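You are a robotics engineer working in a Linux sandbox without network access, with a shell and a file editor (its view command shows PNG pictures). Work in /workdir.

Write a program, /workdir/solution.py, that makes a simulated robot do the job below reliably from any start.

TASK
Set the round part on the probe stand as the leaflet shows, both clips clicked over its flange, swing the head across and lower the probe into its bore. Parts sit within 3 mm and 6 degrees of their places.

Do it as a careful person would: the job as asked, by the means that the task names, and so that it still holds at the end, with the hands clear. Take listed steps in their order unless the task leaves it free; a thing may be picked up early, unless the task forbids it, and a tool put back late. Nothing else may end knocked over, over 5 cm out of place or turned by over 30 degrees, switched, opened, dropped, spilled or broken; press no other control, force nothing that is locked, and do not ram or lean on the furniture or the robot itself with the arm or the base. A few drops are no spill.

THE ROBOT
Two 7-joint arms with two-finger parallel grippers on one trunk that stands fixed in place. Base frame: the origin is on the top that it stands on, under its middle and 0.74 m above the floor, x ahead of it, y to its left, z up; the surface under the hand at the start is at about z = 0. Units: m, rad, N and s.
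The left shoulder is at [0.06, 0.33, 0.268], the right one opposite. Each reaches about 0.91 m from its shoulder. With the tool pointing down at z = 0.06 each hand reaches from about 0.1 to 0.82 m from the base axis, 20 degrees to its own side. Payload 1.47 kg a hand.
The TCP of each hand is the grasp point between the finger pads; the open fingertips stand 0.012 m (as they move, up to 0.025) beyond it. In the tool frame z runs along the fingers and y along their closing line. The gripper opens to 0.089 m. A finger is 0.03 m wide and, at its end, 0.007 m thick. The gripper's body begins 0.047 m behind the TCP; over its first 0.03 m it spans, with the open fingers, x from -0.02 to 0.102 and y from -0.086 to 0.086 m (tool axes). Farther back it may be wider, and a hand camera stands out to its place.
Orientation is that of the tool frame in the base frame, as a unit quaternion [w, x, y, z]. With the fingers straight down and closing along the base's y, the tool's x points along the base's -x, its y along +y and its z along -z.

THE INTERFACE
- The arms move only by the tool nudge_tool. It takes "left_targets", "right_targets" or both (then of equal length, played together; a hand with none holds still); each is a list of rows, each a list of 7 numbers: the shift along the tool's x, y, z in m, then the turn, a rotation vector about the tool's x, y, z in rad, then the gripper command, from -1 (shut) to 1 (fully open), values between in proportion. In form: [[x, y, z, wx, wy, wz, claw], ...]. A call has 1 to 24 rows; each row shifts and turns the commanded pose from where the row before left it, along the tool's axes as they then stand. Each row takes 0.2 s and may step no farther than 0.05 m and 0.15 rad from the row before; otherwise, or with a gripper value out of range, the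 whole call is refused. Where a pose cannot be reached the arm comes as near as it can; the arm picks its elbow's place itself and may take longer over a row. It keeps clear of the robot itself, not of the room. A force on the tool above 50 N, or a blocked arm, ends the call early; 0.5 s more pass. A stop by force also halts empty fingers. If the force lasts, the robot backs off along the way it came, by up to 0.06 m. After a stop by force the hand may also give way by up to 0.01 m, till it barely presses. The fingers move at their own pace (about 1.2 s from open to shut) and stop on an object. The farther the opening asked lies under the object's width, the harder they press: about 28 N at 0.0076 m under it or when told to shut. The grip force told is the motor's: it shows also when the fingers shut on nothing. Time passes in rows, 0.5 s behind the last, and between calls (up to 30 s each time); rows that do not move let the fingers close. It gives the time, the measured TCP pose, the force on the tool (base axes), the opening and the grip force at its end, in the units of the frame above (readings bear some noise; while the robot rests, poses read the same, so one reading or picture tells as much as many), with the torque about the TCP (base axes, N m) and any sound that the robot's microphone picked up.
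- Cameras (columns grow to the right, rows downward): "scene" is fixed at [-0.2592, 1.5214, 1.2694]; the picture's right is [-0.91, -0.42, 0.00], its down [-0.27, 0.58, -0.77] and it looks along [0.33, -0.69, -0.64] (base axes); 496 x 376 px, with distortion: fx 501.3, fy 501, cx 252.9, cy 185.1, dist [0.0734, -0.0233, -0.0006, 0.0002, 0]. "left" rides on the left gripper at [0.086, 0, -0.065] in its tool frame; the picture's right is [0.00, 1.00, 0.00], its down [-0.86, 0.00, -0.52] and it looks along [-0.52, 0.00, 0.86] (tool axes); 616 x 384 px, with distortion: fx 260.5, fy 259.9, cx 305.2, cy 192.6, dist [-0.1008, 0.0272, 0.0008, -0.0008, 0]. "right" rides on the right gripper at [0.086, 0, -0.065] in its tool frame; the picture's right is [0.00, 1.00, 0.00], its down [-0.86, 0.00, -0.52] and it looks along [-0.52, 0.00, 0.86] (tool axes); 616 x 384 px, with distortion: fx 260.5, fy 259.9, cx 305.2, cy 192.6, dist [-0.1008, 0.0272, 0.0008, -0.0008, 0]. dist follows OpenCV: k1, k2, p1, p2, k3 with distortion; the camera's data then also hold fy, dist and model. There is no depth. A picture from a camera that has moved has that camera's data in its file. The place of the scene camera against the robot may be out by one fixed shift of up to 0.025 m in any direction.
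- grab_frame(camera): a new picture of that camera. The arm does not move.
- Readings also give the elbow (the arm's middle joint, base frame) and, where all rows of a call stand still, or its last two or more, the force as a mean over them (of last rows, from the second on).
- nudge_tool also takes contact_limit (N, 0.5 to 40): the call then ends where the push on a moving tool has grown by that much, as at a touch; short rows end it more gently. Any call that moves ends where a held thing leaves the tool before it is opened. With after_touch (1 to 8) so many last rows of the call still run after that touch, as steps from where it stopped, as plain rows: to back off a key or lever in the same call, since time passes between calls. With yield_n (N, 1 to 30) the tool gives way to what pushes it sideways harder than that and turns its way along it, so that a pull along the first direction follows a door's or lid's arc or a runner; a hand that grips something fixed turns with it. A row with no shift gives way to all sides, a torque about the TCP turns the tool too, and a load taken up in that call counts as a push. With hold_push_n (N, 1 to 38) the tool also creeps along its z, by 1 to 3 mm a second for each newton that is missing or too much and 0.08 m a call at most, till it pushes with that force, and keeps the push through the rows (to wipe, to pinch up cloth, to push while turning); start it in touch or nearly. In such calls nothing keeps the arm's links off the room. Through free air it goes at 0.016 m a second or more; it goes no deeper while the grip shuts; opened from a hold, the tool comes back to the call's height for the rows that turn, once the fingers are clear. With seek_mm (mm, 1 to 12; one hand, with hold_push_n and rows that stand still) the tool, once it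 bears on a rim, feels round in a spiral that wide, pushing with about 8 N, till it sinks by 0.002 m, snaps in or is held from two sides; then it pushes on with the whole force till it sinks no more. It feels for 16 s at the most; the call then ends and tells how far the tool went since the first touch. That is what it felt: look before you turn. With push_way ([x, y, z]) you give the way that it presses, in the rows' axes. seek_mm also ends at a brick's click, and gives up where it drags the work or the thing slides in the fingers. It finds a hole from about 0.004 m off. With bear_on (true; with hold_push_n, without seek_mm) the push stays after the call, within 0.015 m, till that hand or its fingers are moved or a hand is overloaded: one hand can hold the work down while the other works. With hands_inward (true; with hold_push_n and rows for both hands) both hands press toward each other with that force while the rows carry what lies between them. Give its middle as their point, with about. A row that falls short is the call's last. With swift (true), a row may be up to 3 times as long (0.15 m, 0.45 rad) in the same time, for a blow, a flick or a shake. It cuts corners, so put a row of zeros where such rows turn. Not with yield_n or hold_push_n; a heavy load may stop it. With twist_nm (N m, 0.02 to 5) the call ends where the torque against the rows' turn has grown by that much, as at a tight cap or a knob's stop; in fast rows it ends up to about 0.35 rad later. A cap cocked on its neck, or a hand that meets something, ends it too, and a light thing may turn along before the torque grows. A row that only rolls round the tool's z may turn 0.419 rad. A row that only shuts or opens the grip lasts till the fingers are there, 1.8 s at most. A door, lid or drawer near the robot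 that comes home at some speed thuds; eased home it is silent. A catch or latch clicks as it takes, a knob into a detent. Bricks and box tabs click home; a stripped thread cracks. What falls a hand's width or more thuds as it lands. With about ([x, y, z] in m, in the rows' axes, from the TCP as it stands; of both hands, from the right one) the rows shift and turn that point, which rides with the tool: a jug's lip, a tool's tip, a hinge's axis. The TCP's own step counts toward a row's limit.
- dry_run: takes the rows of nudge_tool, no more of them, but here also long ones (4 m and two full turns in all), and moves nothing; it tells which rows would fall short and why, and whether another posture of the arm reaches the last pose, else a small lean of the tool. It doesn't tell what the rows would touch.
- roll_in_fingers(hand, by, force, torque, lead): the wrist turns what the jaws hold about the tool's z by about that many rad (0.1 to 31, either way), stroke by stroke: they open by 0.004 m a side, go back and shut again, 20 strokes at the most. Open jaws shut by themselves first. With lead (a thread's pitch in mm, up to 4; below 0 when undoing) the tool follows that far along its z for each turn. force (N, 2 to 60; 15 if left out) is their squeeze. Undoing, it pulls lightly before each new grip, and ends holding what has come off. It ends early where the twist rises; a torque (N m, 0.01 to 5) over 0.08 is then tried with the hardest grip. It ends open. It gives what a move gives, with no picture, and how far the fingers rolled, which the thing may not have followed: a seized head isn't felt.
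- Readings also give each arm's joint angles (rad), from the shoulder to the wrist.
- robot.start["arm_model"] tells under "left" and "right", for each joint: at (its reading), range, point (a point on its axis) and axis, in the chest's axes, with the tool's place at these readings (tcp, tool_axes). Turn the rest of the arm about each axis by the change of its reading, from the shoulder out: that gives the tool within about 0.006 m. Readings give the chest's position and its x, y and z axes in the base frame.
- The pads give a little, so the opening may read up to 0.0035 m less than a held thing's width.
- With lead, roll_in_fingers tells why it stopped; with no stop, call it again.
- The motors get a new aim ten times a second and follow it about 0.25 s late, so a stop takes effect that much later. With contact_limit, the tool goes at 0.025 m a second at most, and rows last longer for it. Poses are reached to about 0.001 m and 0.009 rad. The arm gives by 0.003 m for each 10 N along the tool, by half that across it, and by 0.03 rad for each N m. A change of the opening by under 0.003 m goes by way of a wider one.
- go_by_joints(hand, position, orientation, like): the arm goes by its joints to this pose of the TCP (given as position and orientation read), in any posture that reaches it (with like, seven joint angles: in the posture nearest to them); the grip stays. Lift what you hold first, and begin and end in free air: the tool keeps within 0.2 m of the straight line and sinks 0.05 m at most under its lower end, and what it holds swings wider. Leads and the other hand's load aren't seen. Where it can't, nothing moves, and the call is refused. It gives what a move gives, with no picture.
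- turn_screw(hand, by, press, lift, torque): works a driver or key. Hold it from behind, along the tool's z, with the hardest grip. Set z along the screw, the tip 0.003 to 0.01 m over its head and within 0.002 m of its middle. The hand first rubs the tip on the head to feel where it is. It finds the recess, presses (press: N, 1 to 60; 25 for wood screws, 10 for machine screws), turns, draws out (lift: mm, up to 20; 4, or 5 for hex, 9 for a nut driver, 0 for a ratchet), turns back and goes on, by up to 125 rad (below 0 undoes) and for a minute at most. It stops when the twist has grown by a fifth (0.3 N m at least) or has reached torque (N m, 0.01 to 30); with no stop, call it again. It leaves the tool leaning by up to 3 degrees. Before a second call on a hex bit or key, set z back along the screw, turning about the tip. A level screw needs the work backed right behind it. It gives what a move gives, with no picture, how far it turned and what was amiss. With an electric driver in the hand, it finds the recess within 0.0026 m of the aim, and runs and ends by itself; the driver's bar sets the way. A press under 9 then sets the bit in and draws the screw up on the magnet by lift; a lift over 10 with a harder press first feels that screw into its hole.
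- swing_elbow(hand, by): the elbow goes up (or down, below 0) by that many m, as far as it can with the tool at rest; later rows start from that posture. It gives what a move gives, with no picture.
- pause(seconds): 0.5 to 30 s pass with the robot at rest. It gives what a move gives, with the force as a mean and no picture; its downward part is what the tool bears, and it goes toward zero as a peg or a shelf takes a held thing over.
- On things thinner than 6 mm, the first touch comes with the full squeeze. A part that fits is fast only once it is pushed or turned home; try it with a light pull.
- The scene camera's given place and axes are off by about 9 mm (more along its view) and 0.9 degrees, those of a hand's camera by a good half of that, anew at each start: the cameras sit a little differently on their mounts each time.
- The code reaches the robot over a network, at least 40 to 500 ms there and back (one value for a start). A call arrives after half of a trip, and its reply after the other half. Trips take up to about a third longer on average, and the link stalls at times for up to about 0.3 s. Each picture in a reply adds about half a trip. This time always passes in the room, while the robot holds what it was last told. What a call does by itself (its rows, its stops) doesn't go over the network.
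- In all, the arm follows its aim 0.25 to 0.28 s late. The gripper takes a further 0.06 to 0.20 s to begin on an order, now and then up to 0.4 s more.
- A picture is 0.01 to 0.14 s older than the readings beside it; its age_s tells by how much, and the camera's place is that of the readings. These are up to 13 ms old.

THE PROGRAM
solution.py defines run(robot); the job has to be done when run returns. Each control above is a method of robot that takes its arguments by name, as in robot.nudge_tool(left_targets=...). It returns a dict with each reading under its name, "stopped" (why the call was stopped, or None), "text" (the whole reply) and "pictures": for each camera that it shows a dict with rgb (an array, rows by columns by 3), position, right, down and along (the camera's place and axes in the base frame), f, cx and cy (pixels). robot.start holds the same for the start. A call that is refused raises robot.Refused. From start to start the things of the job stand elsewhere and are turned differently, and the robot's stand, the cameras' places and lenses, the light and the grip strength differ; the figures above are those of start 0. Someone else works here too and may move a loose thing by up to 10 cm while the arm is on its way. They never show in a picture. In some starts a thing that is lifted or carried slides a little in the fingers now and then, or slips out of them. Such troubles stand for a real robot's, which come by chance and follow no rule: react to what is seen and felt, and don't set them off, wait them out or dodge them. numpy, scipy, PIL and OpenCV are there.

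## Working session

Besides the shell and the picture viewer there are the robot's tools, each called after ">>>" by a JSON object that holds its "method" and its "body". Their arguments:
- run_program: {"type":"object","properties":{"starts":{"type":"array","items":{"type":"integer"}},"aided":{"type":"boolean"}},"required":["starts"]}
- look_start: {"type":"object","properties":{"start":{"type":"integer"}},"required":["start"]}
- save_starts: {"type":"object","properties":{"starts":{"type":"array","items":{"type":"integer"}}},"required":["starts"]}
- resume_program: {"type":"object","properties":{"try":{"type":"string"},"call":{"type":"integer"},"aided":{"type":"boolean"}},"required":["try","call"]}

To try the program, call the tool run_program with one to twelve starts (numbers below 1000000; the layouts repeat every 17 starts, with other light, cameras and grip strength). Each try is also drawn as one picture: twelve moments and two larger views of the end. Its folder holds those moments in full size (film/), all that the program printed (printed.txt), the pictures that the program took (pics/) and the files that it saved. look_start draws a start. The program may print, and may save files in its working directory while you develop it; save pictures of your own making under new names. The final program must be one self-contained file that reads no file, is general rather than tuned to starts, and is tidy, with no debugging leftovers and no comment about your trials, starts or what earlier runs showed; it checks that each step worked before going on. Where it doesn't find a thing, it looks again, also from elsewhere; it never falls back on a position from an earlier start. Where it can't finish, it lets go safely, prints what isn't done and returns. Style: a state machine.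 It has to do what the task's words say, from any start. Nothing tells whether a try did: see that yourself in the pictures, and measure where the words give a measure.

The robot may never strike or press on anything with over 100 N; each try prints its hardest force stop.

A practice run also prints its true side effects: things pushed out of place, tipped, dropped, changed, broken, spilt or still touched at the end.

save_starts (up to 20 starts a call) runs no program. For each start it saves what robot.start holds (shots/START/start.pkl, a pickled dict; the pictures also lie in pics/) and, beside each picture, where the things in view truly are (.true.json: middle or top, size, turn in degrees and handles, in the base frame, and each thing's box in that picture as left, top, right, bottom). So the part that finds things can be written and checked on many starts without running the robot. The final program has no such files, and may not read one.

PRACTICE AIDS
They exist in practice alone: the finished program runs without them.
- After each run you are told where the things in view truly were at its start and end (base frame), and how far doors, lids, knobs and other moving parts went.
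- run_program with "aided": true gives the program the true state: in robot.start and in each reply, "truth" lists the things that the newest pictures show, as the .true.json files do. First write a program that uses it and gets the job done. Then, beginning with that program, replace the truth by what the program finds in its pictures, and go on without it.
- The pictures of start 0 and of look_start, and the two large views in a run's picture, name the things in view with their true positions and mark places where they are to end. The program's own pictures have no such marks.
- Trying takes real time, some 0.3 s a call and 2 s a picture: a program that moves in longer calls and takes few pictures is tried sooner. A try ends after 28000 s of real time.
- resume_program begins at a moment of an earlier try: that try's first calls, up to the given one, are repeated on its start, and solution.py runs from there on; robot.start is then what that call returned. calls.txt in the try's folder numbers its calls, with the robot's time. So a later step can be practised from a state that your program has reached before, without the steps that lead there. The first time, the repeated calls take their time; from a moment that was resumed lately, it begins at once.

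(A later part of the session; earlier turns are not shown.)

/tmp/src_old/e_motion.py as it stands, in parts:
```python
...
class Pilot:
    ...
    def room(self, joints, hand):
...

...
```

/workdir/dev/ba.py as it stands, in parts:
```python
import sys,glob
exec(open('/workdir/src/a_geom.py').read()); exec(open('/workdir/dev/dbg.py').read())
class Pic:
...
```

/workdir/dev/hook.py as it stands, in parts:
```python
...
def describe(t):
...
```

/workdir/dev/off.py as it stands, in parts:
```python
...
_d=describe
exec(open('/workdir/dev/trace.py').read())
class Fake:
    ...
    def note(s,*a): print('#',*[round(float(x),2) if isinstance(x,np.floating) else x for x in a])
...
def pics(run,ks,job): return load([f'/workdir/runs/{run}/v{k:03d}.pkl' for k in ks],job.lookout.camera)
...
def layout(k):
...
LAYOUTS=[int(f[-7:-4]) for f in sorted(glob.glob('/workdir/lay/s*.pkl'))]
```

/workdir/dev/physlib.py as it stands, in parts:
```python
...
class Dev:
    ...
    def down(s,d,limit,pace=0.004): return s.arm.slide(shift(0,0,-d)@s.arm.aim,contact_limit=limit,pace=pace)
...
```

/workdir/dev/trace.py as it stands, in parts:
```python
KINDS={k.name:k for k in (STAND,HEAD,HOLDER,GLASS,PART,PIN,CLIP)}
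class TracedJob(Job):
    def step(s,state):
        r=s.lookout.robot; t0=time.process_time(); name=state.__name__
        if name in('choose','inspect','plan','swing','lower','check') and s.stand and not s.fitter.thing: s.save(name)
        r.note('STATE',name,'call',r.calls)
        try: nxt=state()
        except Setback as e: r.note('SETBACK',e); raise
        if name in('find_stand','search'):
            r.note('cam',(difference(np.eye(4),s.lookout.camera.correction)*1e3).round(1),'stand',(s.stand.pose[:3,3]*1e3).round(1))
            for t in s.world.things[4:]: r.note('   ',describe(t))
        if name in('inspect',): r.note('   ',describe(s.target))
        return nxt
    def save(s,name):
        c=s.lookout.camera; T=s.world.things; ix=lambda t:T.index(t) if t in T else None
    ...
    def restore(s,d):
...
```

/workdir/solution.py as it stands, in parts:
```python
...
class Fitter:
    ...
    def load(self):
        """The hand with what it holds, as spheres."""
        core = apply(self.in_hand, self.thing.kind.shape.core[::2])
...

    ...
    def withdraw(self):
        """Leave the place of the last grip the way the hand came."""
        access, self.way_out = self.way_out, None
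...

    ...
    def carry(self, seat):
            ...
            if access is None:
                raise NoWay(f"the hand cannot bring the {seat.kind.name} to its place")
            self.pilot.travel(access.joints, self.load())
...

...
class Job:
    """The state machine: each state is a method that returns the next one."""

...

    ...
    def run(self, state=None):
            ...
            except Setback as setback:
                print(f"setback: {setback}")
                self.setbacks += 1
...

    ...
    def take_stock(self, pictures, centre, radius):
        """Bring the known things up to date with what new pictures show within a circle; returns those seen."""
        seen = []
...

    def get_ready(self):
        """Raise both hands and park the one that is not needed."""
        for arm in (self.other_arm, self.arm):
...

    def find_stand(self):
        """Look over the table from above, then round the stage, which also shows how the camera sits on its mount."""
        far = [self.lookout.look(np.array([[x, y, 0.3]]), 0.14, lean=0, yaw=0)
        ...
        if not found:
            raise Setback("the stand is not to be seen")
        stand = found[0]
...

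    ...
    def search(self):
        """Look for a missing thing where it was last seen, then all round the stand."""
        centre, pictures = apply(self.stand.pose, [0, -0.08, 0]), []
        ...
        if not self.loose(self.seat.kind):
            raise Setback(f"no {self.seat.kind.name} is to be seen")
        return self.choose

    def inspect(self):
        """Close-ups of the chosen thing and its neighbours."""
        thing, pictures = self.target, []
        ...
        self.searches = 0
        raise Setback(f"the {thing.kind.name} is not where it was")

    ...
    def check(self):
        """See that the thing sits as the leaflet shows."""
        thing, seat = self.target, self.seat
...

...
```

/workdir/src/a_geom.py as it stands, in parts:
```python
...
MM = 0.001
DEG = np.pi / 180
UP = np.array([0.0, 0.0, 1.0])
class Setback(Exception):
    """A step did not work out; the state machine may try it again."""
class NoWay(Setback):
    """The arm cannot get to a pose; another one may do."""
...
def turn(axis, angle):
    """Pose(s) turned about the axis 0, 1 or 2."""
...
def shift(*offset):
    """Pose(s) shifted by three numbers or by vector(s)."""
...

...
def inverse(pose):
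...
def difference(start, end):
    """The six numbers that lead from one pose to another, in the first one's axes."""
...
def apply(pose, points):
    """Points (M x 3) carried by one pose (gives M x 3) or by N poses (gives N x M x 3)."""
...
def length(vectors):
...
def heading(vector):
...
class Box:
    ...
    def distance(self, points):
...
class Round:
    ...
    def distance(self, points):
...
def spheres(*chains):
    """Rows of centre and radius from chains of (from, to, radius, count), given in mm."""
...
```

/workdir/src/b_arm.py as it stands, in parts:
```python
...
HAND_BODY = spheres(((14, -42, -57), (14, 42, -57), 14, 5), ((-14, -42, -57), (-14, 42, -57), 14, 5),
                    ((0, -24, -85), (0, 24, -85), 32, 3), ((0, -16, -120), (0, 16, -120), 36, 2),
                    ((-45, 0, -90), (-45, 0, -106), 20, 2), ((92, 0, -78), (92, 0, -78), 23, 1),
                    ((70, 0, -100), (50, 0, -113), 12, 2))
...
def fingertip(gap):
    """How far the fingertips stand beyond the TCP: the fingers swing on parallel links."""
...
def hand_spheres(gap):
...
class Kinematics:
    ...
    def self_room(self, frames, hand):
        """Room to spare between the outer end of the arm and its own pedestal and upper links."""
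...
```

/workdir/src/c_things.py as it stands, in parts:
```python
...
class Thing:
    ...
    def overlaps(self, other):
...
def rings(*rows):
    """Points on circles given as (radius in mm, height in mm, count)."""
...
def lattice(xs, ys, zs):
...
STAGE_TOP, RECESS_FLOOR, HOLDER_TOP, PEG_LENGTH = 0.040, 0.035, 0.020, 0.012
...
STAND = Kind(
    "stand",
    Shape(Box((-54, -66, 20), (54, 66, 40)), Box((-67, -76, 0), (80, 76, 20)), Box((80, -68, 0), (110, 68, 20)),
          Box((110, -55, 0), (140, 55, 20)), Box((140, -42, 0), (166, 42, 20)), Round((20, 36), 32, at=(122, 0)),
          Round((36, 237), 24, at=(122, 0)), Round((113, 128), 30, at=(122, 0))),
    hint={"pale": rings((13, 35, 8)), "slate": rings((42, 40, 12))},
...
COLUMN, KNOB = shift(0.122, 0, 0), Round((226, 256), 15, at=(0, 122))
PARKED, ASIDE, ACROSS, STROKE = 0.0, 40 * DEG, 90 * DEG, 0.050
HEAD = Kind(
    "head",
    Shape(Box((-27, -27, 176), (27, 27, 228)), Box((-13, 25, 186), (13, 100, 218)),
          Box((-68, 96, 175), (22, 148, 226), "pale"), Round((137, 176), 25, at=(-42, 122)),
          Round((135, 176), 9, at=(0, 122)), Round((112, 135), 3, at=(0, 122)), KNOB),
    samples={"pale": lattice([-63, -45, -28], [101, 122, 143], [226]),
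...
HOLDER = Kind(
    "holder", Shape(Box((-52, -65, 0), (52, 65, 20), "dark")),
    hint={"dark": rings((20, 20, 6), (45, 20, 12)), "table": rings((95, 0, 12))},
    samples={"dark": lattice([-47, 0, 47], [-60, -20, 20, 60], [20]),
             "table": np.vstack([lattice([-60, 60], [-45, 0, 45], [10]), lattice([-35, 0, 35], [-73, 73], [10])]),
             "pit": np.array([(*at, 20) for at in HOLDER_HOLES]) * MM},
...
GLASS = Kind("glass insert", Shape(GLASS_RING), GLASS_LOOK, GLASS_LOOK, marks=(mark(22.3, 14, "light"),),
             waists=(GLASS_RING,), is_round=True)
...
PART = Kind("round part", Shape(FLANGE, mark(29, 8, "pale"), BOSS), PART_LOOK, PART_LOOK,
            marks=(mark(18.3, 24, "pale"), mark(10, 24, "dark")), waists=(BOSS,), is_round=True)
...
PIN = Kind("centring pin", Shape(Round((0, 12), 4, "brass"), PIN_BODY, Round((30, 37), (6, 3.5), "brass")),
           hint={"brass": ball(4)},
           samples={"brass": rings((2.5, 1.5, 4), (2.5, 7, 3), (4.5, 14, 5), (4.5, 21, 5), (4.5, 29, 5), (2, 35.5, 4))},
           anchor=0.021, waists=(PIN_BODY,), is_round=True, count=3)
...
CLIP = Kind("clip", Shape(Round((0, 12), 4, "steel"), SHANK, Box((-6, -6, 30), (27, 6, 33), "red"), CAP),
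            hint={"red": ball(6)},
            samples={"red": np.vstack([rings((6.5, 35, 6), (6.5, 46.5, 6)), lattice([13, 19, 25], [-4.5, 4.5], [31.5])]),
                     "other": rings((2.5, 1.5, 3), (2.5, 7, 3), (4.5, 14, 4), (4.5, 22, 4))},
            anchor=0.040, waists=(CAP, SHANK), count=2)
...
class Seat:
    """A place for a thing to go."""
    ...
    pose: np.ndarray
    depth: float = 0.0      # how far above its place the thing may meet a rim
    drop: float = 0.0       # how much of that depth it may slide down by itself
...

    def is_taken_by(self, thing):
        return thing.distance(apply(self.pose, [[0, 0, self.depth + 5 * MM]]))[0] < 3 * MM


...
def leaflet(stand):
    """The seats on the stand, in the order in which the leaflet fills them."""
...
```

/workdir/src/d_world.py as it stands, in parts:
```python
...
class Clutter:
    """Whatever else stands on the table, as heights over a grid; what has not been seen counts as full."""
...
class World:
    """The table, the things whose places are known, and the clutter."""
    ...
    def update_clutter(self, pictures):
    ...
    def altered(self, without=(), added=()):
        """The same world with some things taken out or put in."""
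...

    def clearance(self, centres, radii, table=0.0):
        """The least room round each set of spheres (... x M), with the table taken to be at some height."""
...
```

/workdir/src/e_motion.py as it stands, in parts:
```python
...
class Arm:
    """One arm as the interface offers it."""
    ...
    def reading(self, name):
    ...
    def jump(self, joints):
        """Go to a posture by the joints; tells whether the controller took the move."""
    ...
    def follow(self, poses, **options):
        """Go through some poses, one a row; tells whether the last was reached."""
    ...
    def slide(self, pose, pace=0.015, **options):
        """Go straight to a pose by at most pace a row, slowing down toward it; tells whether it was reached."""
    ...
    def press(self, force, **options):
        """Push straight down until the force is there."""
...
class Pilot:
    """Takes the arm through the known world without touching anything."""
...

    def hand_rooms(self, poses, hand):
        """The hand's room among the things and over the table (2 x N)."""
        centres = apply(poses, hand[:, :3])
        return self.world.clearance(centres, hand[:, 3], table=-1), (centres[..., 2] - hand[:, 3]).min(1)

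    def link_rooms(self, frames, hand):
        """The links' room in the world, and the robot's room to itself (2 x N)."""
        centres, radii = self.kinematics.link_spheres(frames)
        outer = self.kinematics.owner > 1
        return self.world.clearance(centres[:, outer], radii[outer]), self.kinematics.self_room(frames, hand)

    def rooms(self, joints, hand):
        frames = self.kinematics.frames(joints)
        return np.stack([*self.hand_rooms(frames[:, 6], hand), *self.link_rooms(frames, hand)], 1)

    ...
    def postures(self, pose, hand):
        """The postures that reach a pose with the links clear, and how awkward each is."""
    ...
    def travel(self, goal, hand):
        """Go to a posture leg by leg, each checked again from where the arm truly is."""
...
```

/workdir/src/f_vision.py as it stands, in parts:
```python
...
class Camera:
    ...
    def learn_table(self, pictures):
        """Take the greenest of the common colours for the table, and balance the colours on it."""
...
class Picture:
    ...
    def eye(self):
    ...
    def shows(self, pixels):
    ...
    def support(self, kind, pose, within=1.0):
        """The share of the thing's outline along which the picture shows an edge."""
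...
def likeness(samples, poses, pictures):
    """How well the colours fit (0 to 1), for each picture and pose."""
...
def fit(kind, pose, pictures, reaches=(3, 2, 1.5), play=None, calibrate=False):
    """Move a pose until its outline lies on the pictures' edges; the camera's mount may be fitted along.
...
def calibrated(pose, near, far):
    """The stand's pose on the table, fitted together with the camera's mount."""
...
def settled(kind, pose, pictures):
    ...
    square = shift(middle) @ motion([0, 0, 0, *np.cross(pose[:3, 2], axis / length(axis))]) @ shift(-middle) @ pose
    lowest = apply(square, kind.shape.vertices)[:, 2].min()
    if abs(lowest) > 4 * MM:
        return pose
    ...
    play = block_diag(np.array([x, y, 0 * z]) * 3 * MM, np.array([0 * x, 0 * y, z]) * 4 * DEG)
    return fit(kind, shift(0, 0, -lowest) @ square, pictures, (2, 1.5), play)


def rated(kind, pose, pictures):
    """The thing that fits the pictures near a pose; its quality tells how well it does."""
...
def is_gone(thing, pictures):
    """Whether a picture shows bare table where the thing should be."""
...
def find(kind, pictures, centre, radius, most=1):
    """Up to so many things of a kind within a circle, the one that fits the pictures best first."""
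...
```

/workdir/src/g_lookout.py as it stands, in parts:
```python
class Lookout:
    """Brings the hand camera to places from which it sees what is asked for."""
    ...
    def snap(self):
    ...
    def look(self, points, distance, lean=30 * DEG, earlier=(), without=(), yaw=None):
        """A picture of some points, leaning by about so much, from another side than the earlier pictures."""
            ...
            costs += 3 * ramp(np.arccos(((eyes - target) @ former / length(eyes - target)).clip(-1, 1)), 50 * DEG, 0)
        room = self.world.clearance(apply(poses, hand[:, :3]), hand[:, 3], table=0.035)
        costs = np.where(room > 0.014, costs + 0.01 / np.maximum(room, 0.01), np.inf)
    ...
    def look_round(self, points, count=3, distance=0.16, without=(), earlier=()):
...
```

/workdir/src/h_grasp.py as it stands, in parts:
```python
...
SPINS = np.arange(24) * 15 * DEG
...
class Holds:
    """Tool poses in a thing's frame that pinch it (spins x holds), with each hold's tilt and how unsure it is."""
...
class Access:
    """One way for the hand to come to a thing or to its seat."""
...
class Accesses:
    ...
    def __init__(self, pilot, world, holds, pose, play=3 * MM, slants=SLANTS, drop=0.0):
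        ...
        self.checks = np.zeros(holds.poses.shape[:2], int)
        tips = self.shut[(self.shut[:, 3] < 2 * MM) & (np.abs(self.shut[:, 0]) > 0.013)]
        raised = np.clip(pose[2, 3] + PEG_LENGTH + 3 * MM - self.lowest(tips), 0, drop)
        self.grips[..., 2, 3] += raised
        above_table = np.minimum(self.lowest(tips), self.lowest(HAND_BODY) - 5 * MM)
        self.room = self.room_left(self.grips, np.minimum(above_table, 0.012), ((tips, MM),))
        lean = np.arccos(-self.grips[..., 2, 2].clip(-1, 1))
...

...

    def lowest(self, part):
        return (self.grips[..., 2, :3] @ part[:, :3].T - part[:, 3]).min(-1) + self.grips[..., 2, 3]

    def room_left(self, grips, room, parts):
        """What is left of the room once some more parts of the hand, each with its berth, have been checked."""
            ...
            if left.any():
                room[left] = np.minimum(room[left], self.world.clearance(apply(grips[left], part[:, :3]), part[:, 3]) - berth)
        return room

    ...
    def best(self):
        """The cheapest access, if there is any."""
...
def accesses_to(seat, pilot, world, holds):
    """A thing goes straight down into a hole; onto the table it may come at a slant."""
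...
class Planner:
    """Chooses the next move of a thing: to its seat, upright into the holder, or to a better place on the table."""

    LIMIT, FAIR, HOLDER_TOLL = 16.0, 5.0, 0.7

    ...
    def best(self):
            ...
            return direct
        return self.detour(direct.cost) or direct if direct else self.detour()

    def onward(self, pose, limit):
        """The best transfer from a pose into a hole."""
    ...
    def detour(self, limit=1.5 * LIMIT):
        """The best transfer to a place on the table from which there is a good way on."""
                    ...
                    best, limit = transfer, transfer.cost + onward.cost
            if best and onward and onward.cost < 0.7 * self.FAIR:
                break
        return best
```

```bash
cd /workdir; cat /tmp/a /tmp/b | tail -n +2; pkill -f plan1.py; python - <<'E'
p='src/h_grasp.py'; s=open(p).read()
s=s.replace('''        tips = self.shut[(self.shut[:, 3] < 2 * MM) & (np.abs(self.shut[:, 0]) > 0.013)]
''','''        tips, open_tips = (part[(part[:, 3] < 2 * MM) & (np.abs(part[:, 0]) > 0.013)] for part in (self.shut, self.opened))
''')
s=s.replace('''        above_table = np.minimum(self.lowest(tips), self.lowest(HAND_BODY) - 5 * MM)
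''','''        above_table = np.minimum(2 * (self.lowest(np.vstack([tips, open_tips])) - 0.4 * MM), self.lowest(HAND_BODY) - 5 * MM)
''')
s=s.replace('''                room[left] = np.minimum(room[left], self.world.clearance(apply(grips[left], part[:, :3]), part[:, 3]) - berth)
''','''                room[left] = np.minimum(room[left], self.world.clearance(grips[left], part) - berth)
''')
s=s.replace("LIMIT, FAIR, HOLDER_TOLL = 16.0, 5.0, 0.7","LIMIT, FAIR, HOLDER_TOLL, TABLE_TOLL = 16.0, 5.0, 0.7, 1.0")
s=s.replace("return self.detour(direct.cost) or direct if direct else self.detour()","return self.detour(direct.cost - self.TABLE_TOLL) or direct if direct else self.detour()")
s=s.replace('''            if best and onward and onward.cost < 0.7 * self.FAIR:
                break
''','''            if best and limit < best.cost + self.FAIR:
                break
''')
s+='''

def knob_access(pilot, head, way):
    """A grip on the head's knob from above with which the hand can follow the head through some poses."""
    width, lift, options = 2 * KNOB.radii[0], 0.045 * UP, []
    hand, world = hand_spheres(width + 0.024), pilot.world.altered([head])
    for spin in SPINS:
        hold = shift(KNOB.at + (KNOB.heights[0] + 0.012 + fingertip(width)) * UP) @ turn(2, spin) @ turn(1, np.pi)
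        grips = np.array([shift(lift) @ way[0], *way, shift(lift) @ way[-1]]) @ hold
        posture = world.clearance(grips, hand).min() > 6 * MM and pilot.posture(grips, hand)
        if posture:
            access = Access(grips[1], lift, posture[1], hold, width, width + 0.024)
            options.append((posture[0] + 0.3 * abs(np.cos(spin)), access))
    if not options:
        raise NoWay("the hand cannot get at the head's knob")
    return min(options, key=lambda option: option[0])[1]
'''
open(p,'w').write(s)
p='src/d_world.py'; s=open(p).read()
i=s.index('    def clearance(')
s=s[:i]+'''    def room_round(self, centres, radii):
        """The least room round each set of spheres (... x M)."""
        return (self.distance(centres, radii.max() + 0.03) - radii).min(-1)

    def clearance(self, poses, body):
        """The least room round a body of spheres at each of some poses."""
        return self.room_round(apply(poses, body[:, :3]), body[:, 3])
'''
open(p,'w').write(s)
p='src/e_motion.py'; s=open(p).read()
s=s.replace('''        centres = apply(poses, hand[:, :3])
        return self.world.clearance(centres, hand[:, 3], table=-1), (centres[..., 2] - hand[:, 3]).min(1)
''','''        return self.world.clearance(poses, hand), lowest(poses, hand)
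''')
s=s.replace('''        outer = self.kinematics.owner > 1
        return self.world.clearance(centres[:, outer], radii[outer]), self.kinematics.self_room(frames, hand)
''','''        centres, radii = centres[:, self.kinematics.owner > 1], radii[self.kinematics.owner > 1]
        return (np.minimum(self.world.room_round(centres, radii), (centres[..., 2] - radii).min(1)),
                self.kinematics.self_room(frames, hand))
''')
s=s.replace('''    def hand_rooms(self, poses, hand):
        """The hand's room among the things and over the table (2 x N)."""
        return self.world.clearance(poses, hand), lowest(poses, hand)

''','')
s=s.replace('''        frames = self.kinematics.frames(joints)
        return np.stack([*self.hand_rooms(frames[:, 6], hand), *self.link_rooms(frames, hand)], 1)''','''        """The hand's room among the things and over the table, and the links' two rooms (N x 4)."""
        frames = self.kinematics.frames(joints)
        return np.stack([self.world.clearance(frames[:, 6], hand), lowest(frames[:, 6], hand),
                         *self.link_rooms(frames, hand)], 1)''')
open(p,'w').write(s)
p='src/a_geom.py'; s=open(p).read()
s+='''

def lowest(poses, body):
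    """How high a body of spheres is over the table at each of some poses."""
    return (poses[..., 2, :3] @ body[:, :3].T - body[:, 3]).min(-1) + poses[..., 2, 3]
'''
open(p,'w').write(s)
p='src/h_grasp.py'; s=open(p).read()
s=s.replace('''    def lowest(self, part):
        return (self.grips[..., 2, :3] @ part[:, :3].T - part[:, 3]).min(-1) + self.grips[..., 2, 3]

''','')
s=s.replace("self.lowest(tips), 0, drop)","lowest(self.grips, tips), 0, drop)")
s=s.replace('''        above_table = np.minimum(2 * (self.lowest(np.vstack([tips, open_tips])) - 0.4 * MM), self.lowest(HAND_BODY) - 5 * MM)
''','''        above_table = np.minimum(2 * (lowest(self.grips, np.vstack([tips, open_tips])) - 0.4 * MM),
                                 lowest(self.grips, HAND_BODY) - 5 * MM)
''')
open(p,'w').write(s)
p='src/g_lookout.py'; s=open(p).read()
s=s.replace("room = self.world.clearance(apply(poses, hand[:, :3]), hand[:, 3], table=0.035)","room = np.minimum(self.world.clearance(poses, hand), lowest(poses, hand) - 0.035)")
open(p,'w').write(s)
p='src/f_vision.py'; s=open(p).read()
s=s.replace("    lowest = apply(square, kind.shape.vertices)[:, 2].min()\n    if abs(lowest) > 4 * MM:","    gap = apply(square, kind.shape.vertices)[:, 2].min()\n    if abs(gap) > 4 * MM:").replace("shift(0, 0, -lowest) @ square","shift(0, 0, -gap) @ square")
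s+='''

def find_head(column, pictures):
    """The head as it stands on the column: swung by some angle and let down by some way."""
    poses = (column @ turn(2, np.arange(-4, 97, 2) * DEG)[:, None] @ shift(np.arange(0, -56, -5)[:, None] * MM * UP))
    poses = poses.reshape(-1, 4, 4)
    play = np.diag([0, 0, 6 * MM, 0, 0, 3 * DEG])
    pose = fit(HEAD, poses[likeness(HEAD.samples, poses, pictures).mean(0).argmax()], pictures, (10, 6, 3, 2), play)
    return Thing(HEAD, pose, np.mean([picture.support(HEAD, pose, within=2.5) for picture in pictures]))
'''
open(p,'w').write(s)
E
cat > src/i_fitter.py <<'E'


# ---------------------------------------------------------------- handling

class Fitter:
    """Takes hold of things and puts them into seats, checking by sight, touch and sound."""

    TOUCH, PUSH, DRAG = 4.0, 8.0, 13.0      # forces: a first contact, pressing home, and the most for anything that slides

    def __init__(self, pilot, lookout):
        self.pilot, self.lookout, self.arm, self.world = pilot, lookout, pilot.arm, pilot.world
        self.thing = None       # what the fingers hold
        self.in_hand = None     # its pose in the tool's frame
        self.as_seen = None     # that pose as the hand camera makes it out
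        self.access = None      # how the hand came to where it works now
        self.width = 0.0

    @property
    def held_pose(self):
        return self.arm.pose @ self.in_hand

    @property
    def has_hold(self):
        return -4 * MM < self.arm.gap - self.width < 2 * MM

    def check_hold(self):
        if not self.has_hold:
            raise Setback(f"the {self.thing.kind.name} has left the fingers")

    def loaded_hand(self):
        """The hand with what it holds, as spheres."""
        shape = self.thing.kind.shape
        return np.vstack([hand_spheres(self.arm.gap), np.insert(apply(self.in_hand, shape.core[::2]), 3, 0.4 * shape.reach, 1)])

    def take(self, thing, access):
        """Close the fingers on a thing."""
        self.arm.grip(access.opening)
        self.pilot.travel(access.joints, hand_spheres(access.opening))
        if is_gone(thing, [self.lookout.snap()]):
            raise Setback(f"the {thing.kind.name} has been moved")
        self.access, self.width = access, access.width
        self.arm.slide(access.grip, 0.01, contact_limit=self.TOUCH)
        if length(self.arm.pose[:3, 3] - access.grip[:3, 3]) > 2.5 * MM:
            raise Setback(f"the fingers touched something on their way to the {thing.kind.name}")
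        self.arm.grip(0)
        if not self.has_hold:
            raise Setback(f"the fingers did not close on the {thing.kind.name}")
        self.thing, self.in_hand = thing, inverse(access.hold)
        self.in_hand[[0, 2], 3] += difference(self.arm.pose, access.grip)[[0, 2]]

    def withdraw(self):
        """Leave the place of the last grip the way the hand came."""
        lift, done = self.access.lift, self.arm.aim[:3, 3] - self.access.grip[:3, 3]
        if not self.arm.slide(shift(lift * max(1 - done @ lift / (lift @ lift), 0)) @ self.arm.aim, contact_limit=self.DRAG):
            raise Setback("the hand is caught")
        self.access = None

    def let_go(self):
        """Open the fingers where they are and leave."""
        self.arm.grip(self.access.opening)
        self.thing = None
        self.withdraw()

    def pick(self, thing, access):
        self.take(thing, access)
        self.as_seen = self.see_load(self.in_hand)
        self.world.things.remove(thing)
        self.withdraw()
        self.check_hold()

    def see_load(self, guess):
        """The held thing's pose in the tool's frame, by the hand camera; it may have slid far from the guess."""
        kind, picture, (x, y, z) = self.thing.kind, self.lookout.snap(), guess[:3, :3]
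        play = block_diag(np.array([x * 3 * MM, y * 0.4 * MM, z * 3 * MM]), np.array([x * 0.5 * DEG, y * 8 * DEG, 0 * z]))
        near, far = (fit(kind, self.arm.pose @ guess, [picture], reaches, play) for reaches in ((3, 2, 1.5), (10, 6, 4, 3, 2, 1.5)))
        return inverse(self.arm.pose) @ (far if picture.support(kind, far) > picture.support(kind, near) + 0.1 else near)

    def has_slid(self):
        """Look whether the thing sits in the fingers as it did, and take note if it does not."""
        seen, core = self.see_load(self.as_seen), self.thing.kind.shape.core
        if length(apply(seen, core) - apply(self.as_seen, core)).max() < 2 * MM:
            return False
        self.in_hand, self.as_seen = seen @ inverse(self.as_seen) @ self.in_hand, seen
        return True

    def access_with_load(self, seat):
        poses = turn(2, SPINS if seat.any_spin else [0])[:, None] @ inverse(self.in_hand)
        return accesses_to(seat, self.pilot, self.world, Holds(seat.kind, self.width, poses, np.zeros(1), np.zeros(1))).best()

    def carry(self, seat, planned):
        """Bring the held thing over its seat: as planned, if it has not slid on the way."""
        access = replace(planned, grip=planned.grip @ inverse(planned.hold) @ inverse(self.in_hand))
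        if length(difference(access.grip, planned.grip)[3:]) > 2 * DEG:
            access = self.access_with_load(seat)
        for _ in range(4):
            if access is None:
                break
            self.pilot.travel(access.joints, self.loaded_hand())
            self.check_hold()
            if not self.has_slid():
                return access
            access = self.access_with_load(seat)
        raise NoWay(f"the hand cannot bring the {seat.kind.name} to its place")

    def put(self, seat, planned):
        """Set the held thing into a seat and let go of it."""
        self.access = self.carry(seat, planned)
        grip, lift = self.access.grip, self.access.lift
        drop = (grip @ self.in_hand)[2, 3] - seat.pose[2, 3]
        self.arm.slide(shift(lift * (seat.depth - drop + 4 * MM) / lift[2]) @ grip, contact_limit=self.TOUCH)
        self.arm.slide(shift(0, 0, 0 if drop > MM else -2.5 * MM) @ grip, 0.004, contact_limit=self.TOUCH)
        self.check_hold()
        if seat.depth:
            self.work_in(seat)
        if seat.clicks:
            self.click_home()
        thing, pose = self.thing, self.held_pose
        thing.pose = shift(0, 0, seat.pose[2, 3] - pose[2, 3]) @ pose
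        self.world.things.append(thing)
        self.let_go()

    def work_in(self, seat):
        """A thing that stands on a rim is pressed, and then felt into its hole."""
        self.arm.sounds.clear()
        for force, options in ((6.0, {}), (self.PUSH, {"seek_mm": 5})):
            if self.arm.pose[2, 3] > self.access.grip[2, 3] + (4 if seat.clicks else 2) * MM:
                self.arm.press(force, **options)
        self.check_hold()
        if seat.kind.anchor and self.arm.pose[2, 3] > self.access.grip[2, 3] + 5 * MM:
            raise Setback(f"the {seat.kind.name} does not go into its hole")

    def click_home(self):
        """Press the clip down until it holds against a light pull."""
        for force in (5.0, self.PUSH, 11.0):
            self.arm.press(force)
            if self.resists_pull():
                return
        raise Setback("the clip does not click home")

    def resists_pull(self):
        home, resists = self.arm.aim, False
        self.arm.sounds.clear()
        for rise in np.arange(0.4, 2.5, 0.4) * MM:
            self.arm.follow([shift(0, 0, rise) @ home] * 4)
            resists = self.arm.reading("mean force")[2] < -1.8
            if resists:
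                break
        self.arm.follow([home] * 2)
        return resists and "pop" not in self.arm.sounds

    def move_head(self, head, way):
        """Take the head by its knob through some poses, or as far as it goes; tells whether a catch was heard."""
        self.take(head, knob_access(self.pilot, head, way[::4]))
        hold = inverse(head.pose) @ self.arm.pose
        self.arm.sounds.clear()
        self.arm.follow(way[1:] @ hold, contact_limit=self.DRAG)
        self.access = replace(self.access, grip=self.arm.pose)
        head.pose = self.arm.pose @ inverse(hold)
        self.check_hold()
        self.let_go()
E
cat > src/j_job.py <<'E'


# ---------------------------------------------------------------- the job

class Job:
    """The state machine: each state is a method that returns the next one."""

    LOOSE = (GLASS, PIN, PART, CLIP)
    PATIENCE = 10           # setbacks that one step may take

    def __init__(self, robot):
        self.arm, self.other_arm = Arm(robot, "left"), Arm(robot, "right")
        self.world = World(self.arm.kinematics.base)
        self.pilot = Pilot(self.arm, self.world)
        self.lookout = Lookout(robot, self.pilot)
        self.fitter = Fitter(self.pilot, self.lookout)
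        self.stand = self.head = None
        self.seats, self.setbacks, self.searches, self.is_done = [], 0, 0, False
        self.seat = self.target = self.transfer = self.origin = self.last_seen = None

    def run(self, state=None):
        state = state or self.get_ready
        while state:
            try:
                state = self.step(state)
            except Setback as setback:
                print(f"setback: {setback}")
                self.setbacks += 1
                state = self.recover if self.setbacks < self.PATIENCE + 4 else None
        self.report()

    def step(self, state):
        return state()

    def report(self):
        if self.is_done:
            print("done: the part is clipped to the stand and the probe is in its bore")
            return
        left = [f"setting {seat.name}" for seat in self.seats if not seat.thing] if self.seats else ["finding the stand"]
        print("not done: " + ", ".join(left + ["swinging the head across and lowering the probe"]))

    # ------------------------------------------------------------ what is known

    def loose(self, kind):
        seated = [seat.thing for seat in self.seats]
        return [thing for thing in self.world.things if thing.kind is kind and thing not in seated]

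    def head_pose(self, angle, lowered=0.0):
        return self.stand.pose @ COLUMN @ turn(2, angle) @ shift(0, 0, -lowered)

    def head_state(self):
        """How far the head is swung, and how far lowered."""
        state = difference(self.head_pose(0), self.head.pose)
        return state[5], -state[2]

    def take_stock(self, pictures, centre, radius, kinds=LOOSE):
        """Bring the known things up to date with what new pictures show within a circle; returns those seen."""
        seen = []
        for kind in kinds:
            seated = [seat.thing for seat in self.seats if seat.thing and seat.kind is kind]
            if len(seated) == kind.count:
                continue
            found = [thing for thing in find(kind, pictures, centre, radius, kind.count)
                     if not any(thing.overlaps(other) for other in seated)]
            kept = []
            for old in self.loose(kind):
                self.world.things.remove(old)
                same = [thing for thing in found if length(thing.middle - old.middle) < 0.02]
                if same:
                    same[0].troubles = old.troubles
                elif not is_gone(old, pictures):
                    kept.append(old)
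            self.world.things += sorted(found + kept, key=lambda t: -t.quality)[:kind.count - len(seated)]
            seen += found
        self.world.update_clutter(pictures)
        return [thing for thing in seen if thing in self.world.things]

    # ------------------------------------------------------------ states: looking

    def get_ready(self):
        """Raise both hands and park the one that is not needed."""
        for arm in (self.other_arm, self.arm):
            arm.slide(shift(0, 0, 0.38 - arm.pose[2, 3]) @ arm.pose, 0.045)
        kinematics = self.other_arm.kinematics
        options = kinematics.postures(shift(0.25, -0.62, 0.4) @ turn(2, 1.5) @ turn(1, np.pi))
        costs = 0.1 * np.abs(options - self.other_arm.joints).sum(1) - 3 * kinematics.frames(options)[:, 2, 2, 3]
        self.other_arm.jump(options[costs.argmin()])
        return self.find_stand

    def find_stand(self):
        """Look over the table from above, then round the stage, which also shows how the camera sits on its mount."""
        far = [self.lookout.look(np.array([[x, y, 0.3]]), 0.14, lean=0, yaw=0)
               for x, y in ((0.14, 0.72), (0.25, 0.48), (0.16, 0.12), (0.4, 0.2))]
        self.lookout.camera.learn_table(far)
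        found = find(STAND, far, np.array([0.25, 0.4, 0]), 0.5)
        if not found:
            raise Setback("the stand is not to be seen")
        stand = found[0]
        head = Thing(HEAD, stand.pose @ COLUMN)
        self.world.things[2:] = [stand, head]
        self.world.update_clutter(far)
        near = self.lookout.look_round(apply(stand.pose, rings((45, 42, 6))), 4, 0.19)
        stand.pose = calibrated(stand.pose, near, far)
        head.pose = stand.pose @ COLUMN
        self.stand, self.head, self.seats = stand, head, leaflet(stand.pose)
        self.world.clutter = Clutter()
        self.world.update_clutter(far + near)
        pictures = far + near + [
            self.lookout.look(apply(stand.pose, lattice([80, 150], [100, 160], [10])), 0.28, lean=45 * DEG),
            self.lookout.look(apply(stand.pose, lattice([80, 170], [-90, -200], [10])), 0.3, lean=20 * DEG)]
        self.take_stock(pictures, apply(stand.pose, [0, -0.08, 0]), 0.36, (HOLDER, *self.LOOSE))
        return self.choose

    def choose(self):
        """The leaflet's next step, and a thing for it; one that lies in the seat already comes first."""
        self.seat = next((seat for seat in self.seats if seat.thing is None), None)
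        if self.seat is None:
            return self.swing
        things = self.loose(self.seat.kind)
        if not things:
            return self.search
        self.target = min(things, key=lambda thing: thing.troubles - 0.5 * thing.is_upright - 0.3 * thing.quality
                          - 20 * (length(thing.middle - self.seat.pose[:3, 3]) < 0.035))
        return self.inspect if self.target.is_upright else self.inspect_holder

    def search(self):
        """Look for a missing thing where it was last seen, then all round the stand."""
        centre, pictures = apply(self.stand.pose, [0, -0.08, 0]), []
        if self.searches == 0 and self.last_seen is not None:
            centre = self.last_seen * [1, 1, 0]
            pictures = self.lookout.look_round(centre + rings((70, 10, 6)), 3, 0.26)
        else:
            for spot in apply(self.stand.pose @ turn(2, self.searches), rings((160, 10, 5))):
                with contextlib.suppress(NoWay):
                    pictures += self.lookout.look_round(spot + rings((70, 0, 6)), 2, 0.3)
        self.searches += 1
        self.take_stock(pictures, centre, 0.2 if len(pictures) <= 3 else 0.46)
        if not self.loose(self.seat.kind):
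            raise Setback(f"no {self.seat.kind.name} is to be seen")
        return self.choose

    def inspect_holder(self):
        """A thing that lies may have to be stood up in the holder, so its holes must be known well."""
        for holder in self.loose(HOLDER):
            pictures = self.lookout.look_round(apply(holder.pose, rings((45, 20, 6))), 3, 0.2, without=[holder])
            seen = rated(HOLDER, fit(HOLDER, holder.pose, pictures, (8, 5), np.diag([4 * MM, 4 * MM, 0, 0, 0, 4 * DEG])), pictures)
            if seen.quality > 0.4:
                holder.pose = seen.pose
            else:
                self.take_stock(pictures, holder.middle, 0.14, (HOLDER,))
        return self.inspect

    def inspect(self):
        """Close-ups of the chosen thing and its neighbours."""
        thing, pictures = self.target, []
        self.last_seen = thing.middle
        thing.troubles += 1
        for count in (3, 2):
            points = apply(thing.pose, thing.kind.shape.core[::3])
            pictures += self.lookout.look_round(points, count, without=[thing], earlier=pictures)
            seen = [other for other in self.take_stock(pictures, thing.middle, 0.07) if other.kind is thing.kind]
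            if seen:
                thing = self.target = min(seen, key=lambda other: length(other.middle - thing.middle))
                if thing.quality > 0.5 and length(thing.middle - points.mean(0)) < 0.035:
                    return self.plan
            elif thing not in self.world.things:
                break
        if seen and thing.quality > 0.35:
            return self.plan
        self.world.things = self.world.altered([thing]).things
        self.searches = 0
        raise Setback(f"the {thing.kind.name} is not where it was")

    # ------------------------------------------------------------ states: setting a thing

    def transfer_with(self, head_pose):
        """The best move for the chosen thing; one that is not yet due is only taken out of the way."""
        thing, pilot = self.target, Pilot(self.arm, self.world.altered([self.head], [Thing(HEAD, head_pose)]))
        seat = next(seat for seat in self.seats if seat.kind is thing.kind and not seat.thing)
        pilot.random = self.pilot.random
        for play in (4 * MM, 2.5 * MM):
            planner = Planner(pilot, thing, seat, play, whim=0.2 * self.setbacks)
            transfer = planner.best() if seat is self.seat else planner.detour()
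            if transfer:
                return transfer
        return None

    def plan(self):
        """Find a hold that gets the thing on; failing that, make room for the fingers."""
        thing, self.transfer = self.target, self.transfer_with(self.head.pose)
        if self.transfer:
            return self.pick
        is_parked = self.head_state()[0] < ASIDE / 2
        if length((thing.middle - apply(self.head.pose, KNOB.at))[:2]) < 0.14 or not is_parked:
            if self.transfer_with(self.head_pose(ASIDE if is_parked else PARKED)):
                self.setbacks += 1
                self.turn_head(ASIDE if is_parked else PARKED)
                return self.inspect
        neighbours = [other for kind in self.LOOSE for other in self.loose(kind)
                      if other is not thing and length(other.middle - thing.middle) < 0.08]
        if neighbours and self.setbacks < self.PATIENCE:
            self.setbacks += 1
            self.target = min(neighbours, key=lambda other: length(other.middle - thing.middle) + 0.03 * other.troubles)
            return self.inspect
        raise Setback(f"the fingers cannot get at the {thing.kind.name}")

    def pick(self):
        thing = self.target
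        height = apply(thing.pose, thing.kind.shape.vertices)[:, 2].min()
        self.origin = Seat("its place", thing.kind, thing.pose, PEG_LENGTH * (thing.is_upright and height > 4 * MM), any_spin=False)
        self.fitter.pick(thing, self.transfer.pick)
        return self.put

    def put(self):
        goal = self.transfer.goal
        self.last_seen = goal.pose[:3, 3]
        self.fitter.put(goal, self.transfer.put)
        if goal is self.seat:
            return self.check
        self.setbacks += 0.5
        return self.inspect if self.target.kind is self.seat.kind and self.setbacks < self.PATIENCE else self.recover

    def check(self):
        """See that the thing sits as the leaflet shows."""
        thing, seat, pictures = self.target, self.seat, []
        for count in (3, 2):
            pictures += self.lookout.look_round(apply(seat.pose, seat.kind.shape.core[::3]), count, without=[thing], earlier=pictures)
            seen = rated(seat.kind, seat.pose, pictures)
            self.seen = seen
            if seen.quality > 0.4 and seat.is_met_by(seen.pose):
                thing.pose, seat.thing, self.setbacks, self.searches = seat.pose, thing, 0, 0
                return self.choose if self.head_state()[0] < ASIDE / 2 else self.park
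        if seen.quality > 0.35:
            thing.pose = seen.pose
        raise Setback(f"{seat.name} does not sit as it should")

    # ------------------------------------------------------------ states: the head

    def see_head(self):
        knob = apply(self.head.pose, KNOB.vertices[32::8])
        seen = find_head(self.head_pose(0), self.lookout.look_round(knob, 2, 0.2, without=[self.head]))
        self.seen = seen
        if seen.quality < 0.4:
            raise Setback("the head is not to be made out")
        self.head.pose = seen.pose

    def turn_head(self, angle):
        """Swing the head by its knob; at either end it is led against its stop."""
        self.see_head()
        start, lowered = self.head_state()
        beyond = {PARKED: -0.5 * DEG, ACROSS: 1.5 * DEG}.get(angle, 0)
        self.fitter.move_head(self.head, np.array([self.head_pose(a, lowered) for a in np.linspace(start, angle + beyond, 25)]))
        if abs(self.head_state()[0] - angle) > 3 * DEG:
            raise Setback("the head does not swing all the way")

    def park(self):
        self.turn_head(PARKED)
        return self.choose

    def swing(self):
        if abs(self.head_state()[0] - ACROSS) > 1.5 * DEG:
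            self.turn_head(ACROSS)
        return self.lower

    def lower(self):
        """Push the head down the column to its stop, which brings the probe into the bore."""
        self.see_head()
        angle, lowered = self.head_state()
        if abs(angle - ACROSS) > 2 * DEG:
            raise Setback("the probe is not over the bore")
        self.head.pose = self.head_pose(ACROSS, lowered)
        self.fitter.move_head(self.head, np.array([self.head_pose(ACROSS, z) for z in np.linspace(lowered, STROKE + 4 * MM, 25)]))
        return self.finish

    def finish(self):
        """With the hand clear, see that the head has stayed across and down."""
        self.see_head()
        angle, lowered = self.head_state()
        if abs(angle - ACROSS) > 2 * DEG or lowered < STROKE - 4 * MM:
            raise Setback("the head is not across and down")
        self.is_done = True
        return None

    # ------------------------------------------------------------ states: after a setback

    def recover(self):
        """Get the hand empty and clear, and go on from what is then known."""
        fitter = self.fitter
        if fitter.thing and fitter.thing is not self.head and fitter.has_hold:
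            if fitter.access:
                fitter.withdraw()
            fitter.put(self.origin, self.transfer.pick)
        elif fitter.access:
            fitter.let_go()
        elif fitter.thing:
            fitter.thing, self.searches = None, 0
        if self.setbacks >= self.PATIENCE:
            return None
        return self.choose if self.stand else self.find_stand


def run(robot):
    Job(robot).run()
E
python - <<'E'
p='/workdir/src/c_things.py'; s=open(p).read()
s=s.replace('''    def is_taken_by(self, thing):''','''    def is_met_by(self, pose):
        middle = shift(self.kind.shape.middle)
        off = difference(self.pose @ middle, pose @ middle)
        return length(off[:3]) < 2.5 * MM and length(off[3:5]) < 5.5 * DEG and (self.any_spin or abs(off[5]) < 4.5 * DEG)

    def is_taken_by(self, thing):''')
open(p,'w').write(s)
p='/workdir/dev/trace.py'; s=open(p).read()
i=s.index('class TracedJob'); j=s.index('    def save(')
s=s[:i]+'''MMDEG=np.array([1e3]*3+[1/DEG]*3)
lean=lambda a: round(np.arccos(-a.grip[2,2].clip(-1,1))/DEG)
_see=Fitter.see_load
def _see_load(s,guess):
    out=_see(s,guess); m=shift(s.thing.kind.shape.middle); d=out@m; g=guess@m
    s.lookout.robot.note('load',((d[:3,3]-g[:3,3])*1e3).round(1),(g[:3,:3]@difference(g,d)[3:]/DEG).round(1)); return out
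Fitter.see_load=_see_load
_wi=Fitter.work_in
def _work_in(s,seat):
    h=lambda: round((s.arm.pose[2,3]-s.access.grip[2,3])*1e3,1); h0=h()
    try: _wi(s,seat)
    finally: s.lookout.robot.note('height',h0,'->',h(),'off',((s.arm.pose[:2,3]-s.access.grip[:2,3])*1e3).round(1))
Fitter.work_in=_work_in
class TracedJob(Job):
    def step(s,state):
        r=s.lookout.robot; t0=time.process_time(); name=state.__name__
        if name in('choose','inspect','plan','swing','lower','check') and s.stand and not s.fitter.thing: s.save(name)
        r.note('STATE',name,'call',r.calls); s.seen=None
        try: nxt=state()
        except Setback as e: r.note('SETBACK',e); raise
        finally:
            if s.seen and name=='check': m=shift(s.seat.kind.shape.middle); r.note('check',s.seat.name,round(s.seen.quality,2),(difference(s.seat.pose@m,s.seen.pose@m)*MMDEG).round(1))
            elif s.seen: r.note('head',round(s.seen.quality,2),(difference(s.head_pose(0),s.seen.pose)*MMDEG).round(1)[[5,2]],'now',(np.array(s.head_state())*[1/DEG,1e3]).round(1))
            if time.process_time()-t0>15: r.note('cpu',round(time.process_time()-t0))
        if name in('find_stand','search'):
            r.note('cam',(difference(np.eye(4),s.lookout.camera.correction)*1e3).round(1),'stand',(s.stand.pose[:3,3]*1e3).round(1))
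            for t in s.world.things[4:]: r.note('   ',describe(t))
        if name in('inspect',): r.note('   ',describe(s.target))
        if name=='inspect_holder': r.note('   ',*map(describe,s.loose(HOLDER)))
        if name=='plan' and s.transfer: t=s.transfer; r.note('plan',t.goal.name,(t.goal.pose[:2,3]*1e3).round(),round(t.cost,1),'lean',lean(t.pick),lean(t.put),'width',round(t.pick.width*1e3,1),'lift',(t.pick.lift*1e3).round(),'at',(inverse(t.pick.hold)[:3,3]*1e3).round(1))
        return nxt
'''+s[j:]
open(p,'w').write(s)
E
./mk.sh hook trace; cat > t.py <<'E'
exec(open('/workdir/dev/off.py').read())
job=layout(4)
for run,ks in (('020_start4',[7,10]),('020_start4',[8,9,10]),('020_start4',[0,1])):
    P=pics(run,ks,job); h=find_head(job.head_pose(0),P); print(ks,h.quality,(difference(job.head_pose(0),h.pose)*MMDEG).round(1))
for a in (ASIDE,ACROSS):
  for k in LAYOUTS:
    job=layout(k); t0=time.time()
    try: ac=knob_access(job.pilot,job.head,np.array([job.head_pose(x) for x in np.linspace(0,a,25)])[::4]); s=round(heading(ac.hold[:3,1])/DEG)
    except NoWay: s=None
    if a==ACROSS:
        job.head.pose=job.head_pose(a)
        try: ac=knob_access(job.pilot,job.head,np.array([job.head_pose(a,x) for x in np.linspace(0,.054,25)])[::4]); s=s,round(heading(ac.hold[:3,1])/DEG)
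        except NoWay: s=s,None
    print((k,s),end=' ')
  print()
E
OMP_NUM_THREADS=1 python t.py
```

```text
11 glas p0s S4.0 0/0 r2,3 1s | cent p1s S1.6 10/10 r1,2 1s | cent p1s S1.2 0/0 r1,2 1s | cent p1s S1.3 0/0 r3,2 1s | roun p2s S2.3 40/40 r2,3 2s | clip p10s T[134. 646.]2.0 7/7 shank r3,2 p2s S3.9 3/90 r1,3 13s | clip p3s H4.9 7/80 r3,2 p7s S2.2 20/20 r2,2 11s
12 glas p1s S4.6 0/0 r3,2 1s | cent p5s S2.5 20/20F r4,3 6s | cent p2s S2.1 10F/10 r1,4(242n) 3s | cent p1s S1.8 0/0F r1,4 1s | roun p3s S2.4 0F/0F r1,2 3s | clip p6s S3.5 26F/60 r1,3 6s | clip p15s T[433. 257.]3.0 2F/2 shank r4,2 p6s H5.0 8/80 r2,3 p4s S1.7 10/10 r2,2 26s
13 glas p1s T[120. 624.]7.7 40/40 r2,3 p0s S4.0 0/0 r2,2 2s | cent p4s S1.7 20/20 r1,2 4s | cent p4s S5.6 10/80 r3,3 5s | cent p4s S7.5 60/30 r3(158n),2 5s | roun p1s S1.4 0/0 r1,3 1s | clip p6s H5.7 8/80 r2,3 p7s S2.4 20/20 r1,2 13s | clip p12s T[420. 314.]2.0 2/2 shank r3,3 p3s H4.3 8/80 r1,3 p7s S2.3 20/20 r1,2 24s
4 glas p0s S4.1 0/0 r2,2 1s | cent p1s S1.7 10/10 r2,4 1s | cent p1s S1.2 0/0 r2,3 1s | cent p1s S1.4 0/0 r1,2 1s | roun p3s S2.0 10/10 r1,2 3s | clip p5s S7.1 11/90 r3,3 6s | clip p21s H6.2 43/40 r4,4 p8s S2.0 10/10 r1,2 30s
7 glas p0s S4.0 0/0 r2,2 1s | cent p3s S1.7 20/20 r3,3 3s | cent p2s S1.8 0F/0 r4,4 3s | cent p1s S1.6 0/0 r1,2 1s | roun p1s S3.2 40~55/40 r3,4 2s | clip p3s S4.5 6F/90 r4,3 4s | clip p7s H4.9 6/80 r2,3 p3s S1.7 0/0 r1,2 11s
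1997 solution.py
[7, 10] 0.48569167753310294 [  0.   -0.  -50.    0.    0.   90.5]
[8, 9, 10] 0.43984368336471835 [  0.    0.  -54.1  -0.    0.   89.4]
[0, 1] 0.4742877952560447 [-0.   0.   1.7 -0.   0.  -0.3]
(0, 0) (1, 0) (2, 0) (3, 0) (4, 0) (5, 0) (6, 0) (7, 0) (8, 0) (9, 0) (11, 0) (12, 0) (13, 0) (14, 0) (15, 0) (16, 0) 
(0, (0, 0)) (1, (180, 0)) (2, (180, 0)) (3, (180, 180)) (4, (0, 0)) (5, (180, 0)) (6, (180, 0)) (7, (0, 0)) (8, (0, 0)) (9, (0, 0)) (11, (0, 0)) (12, (180, 180)) (13, (0, 0)) (14, (180, 0)) (15, (0, 0)) (16, (180, 180)) 
```

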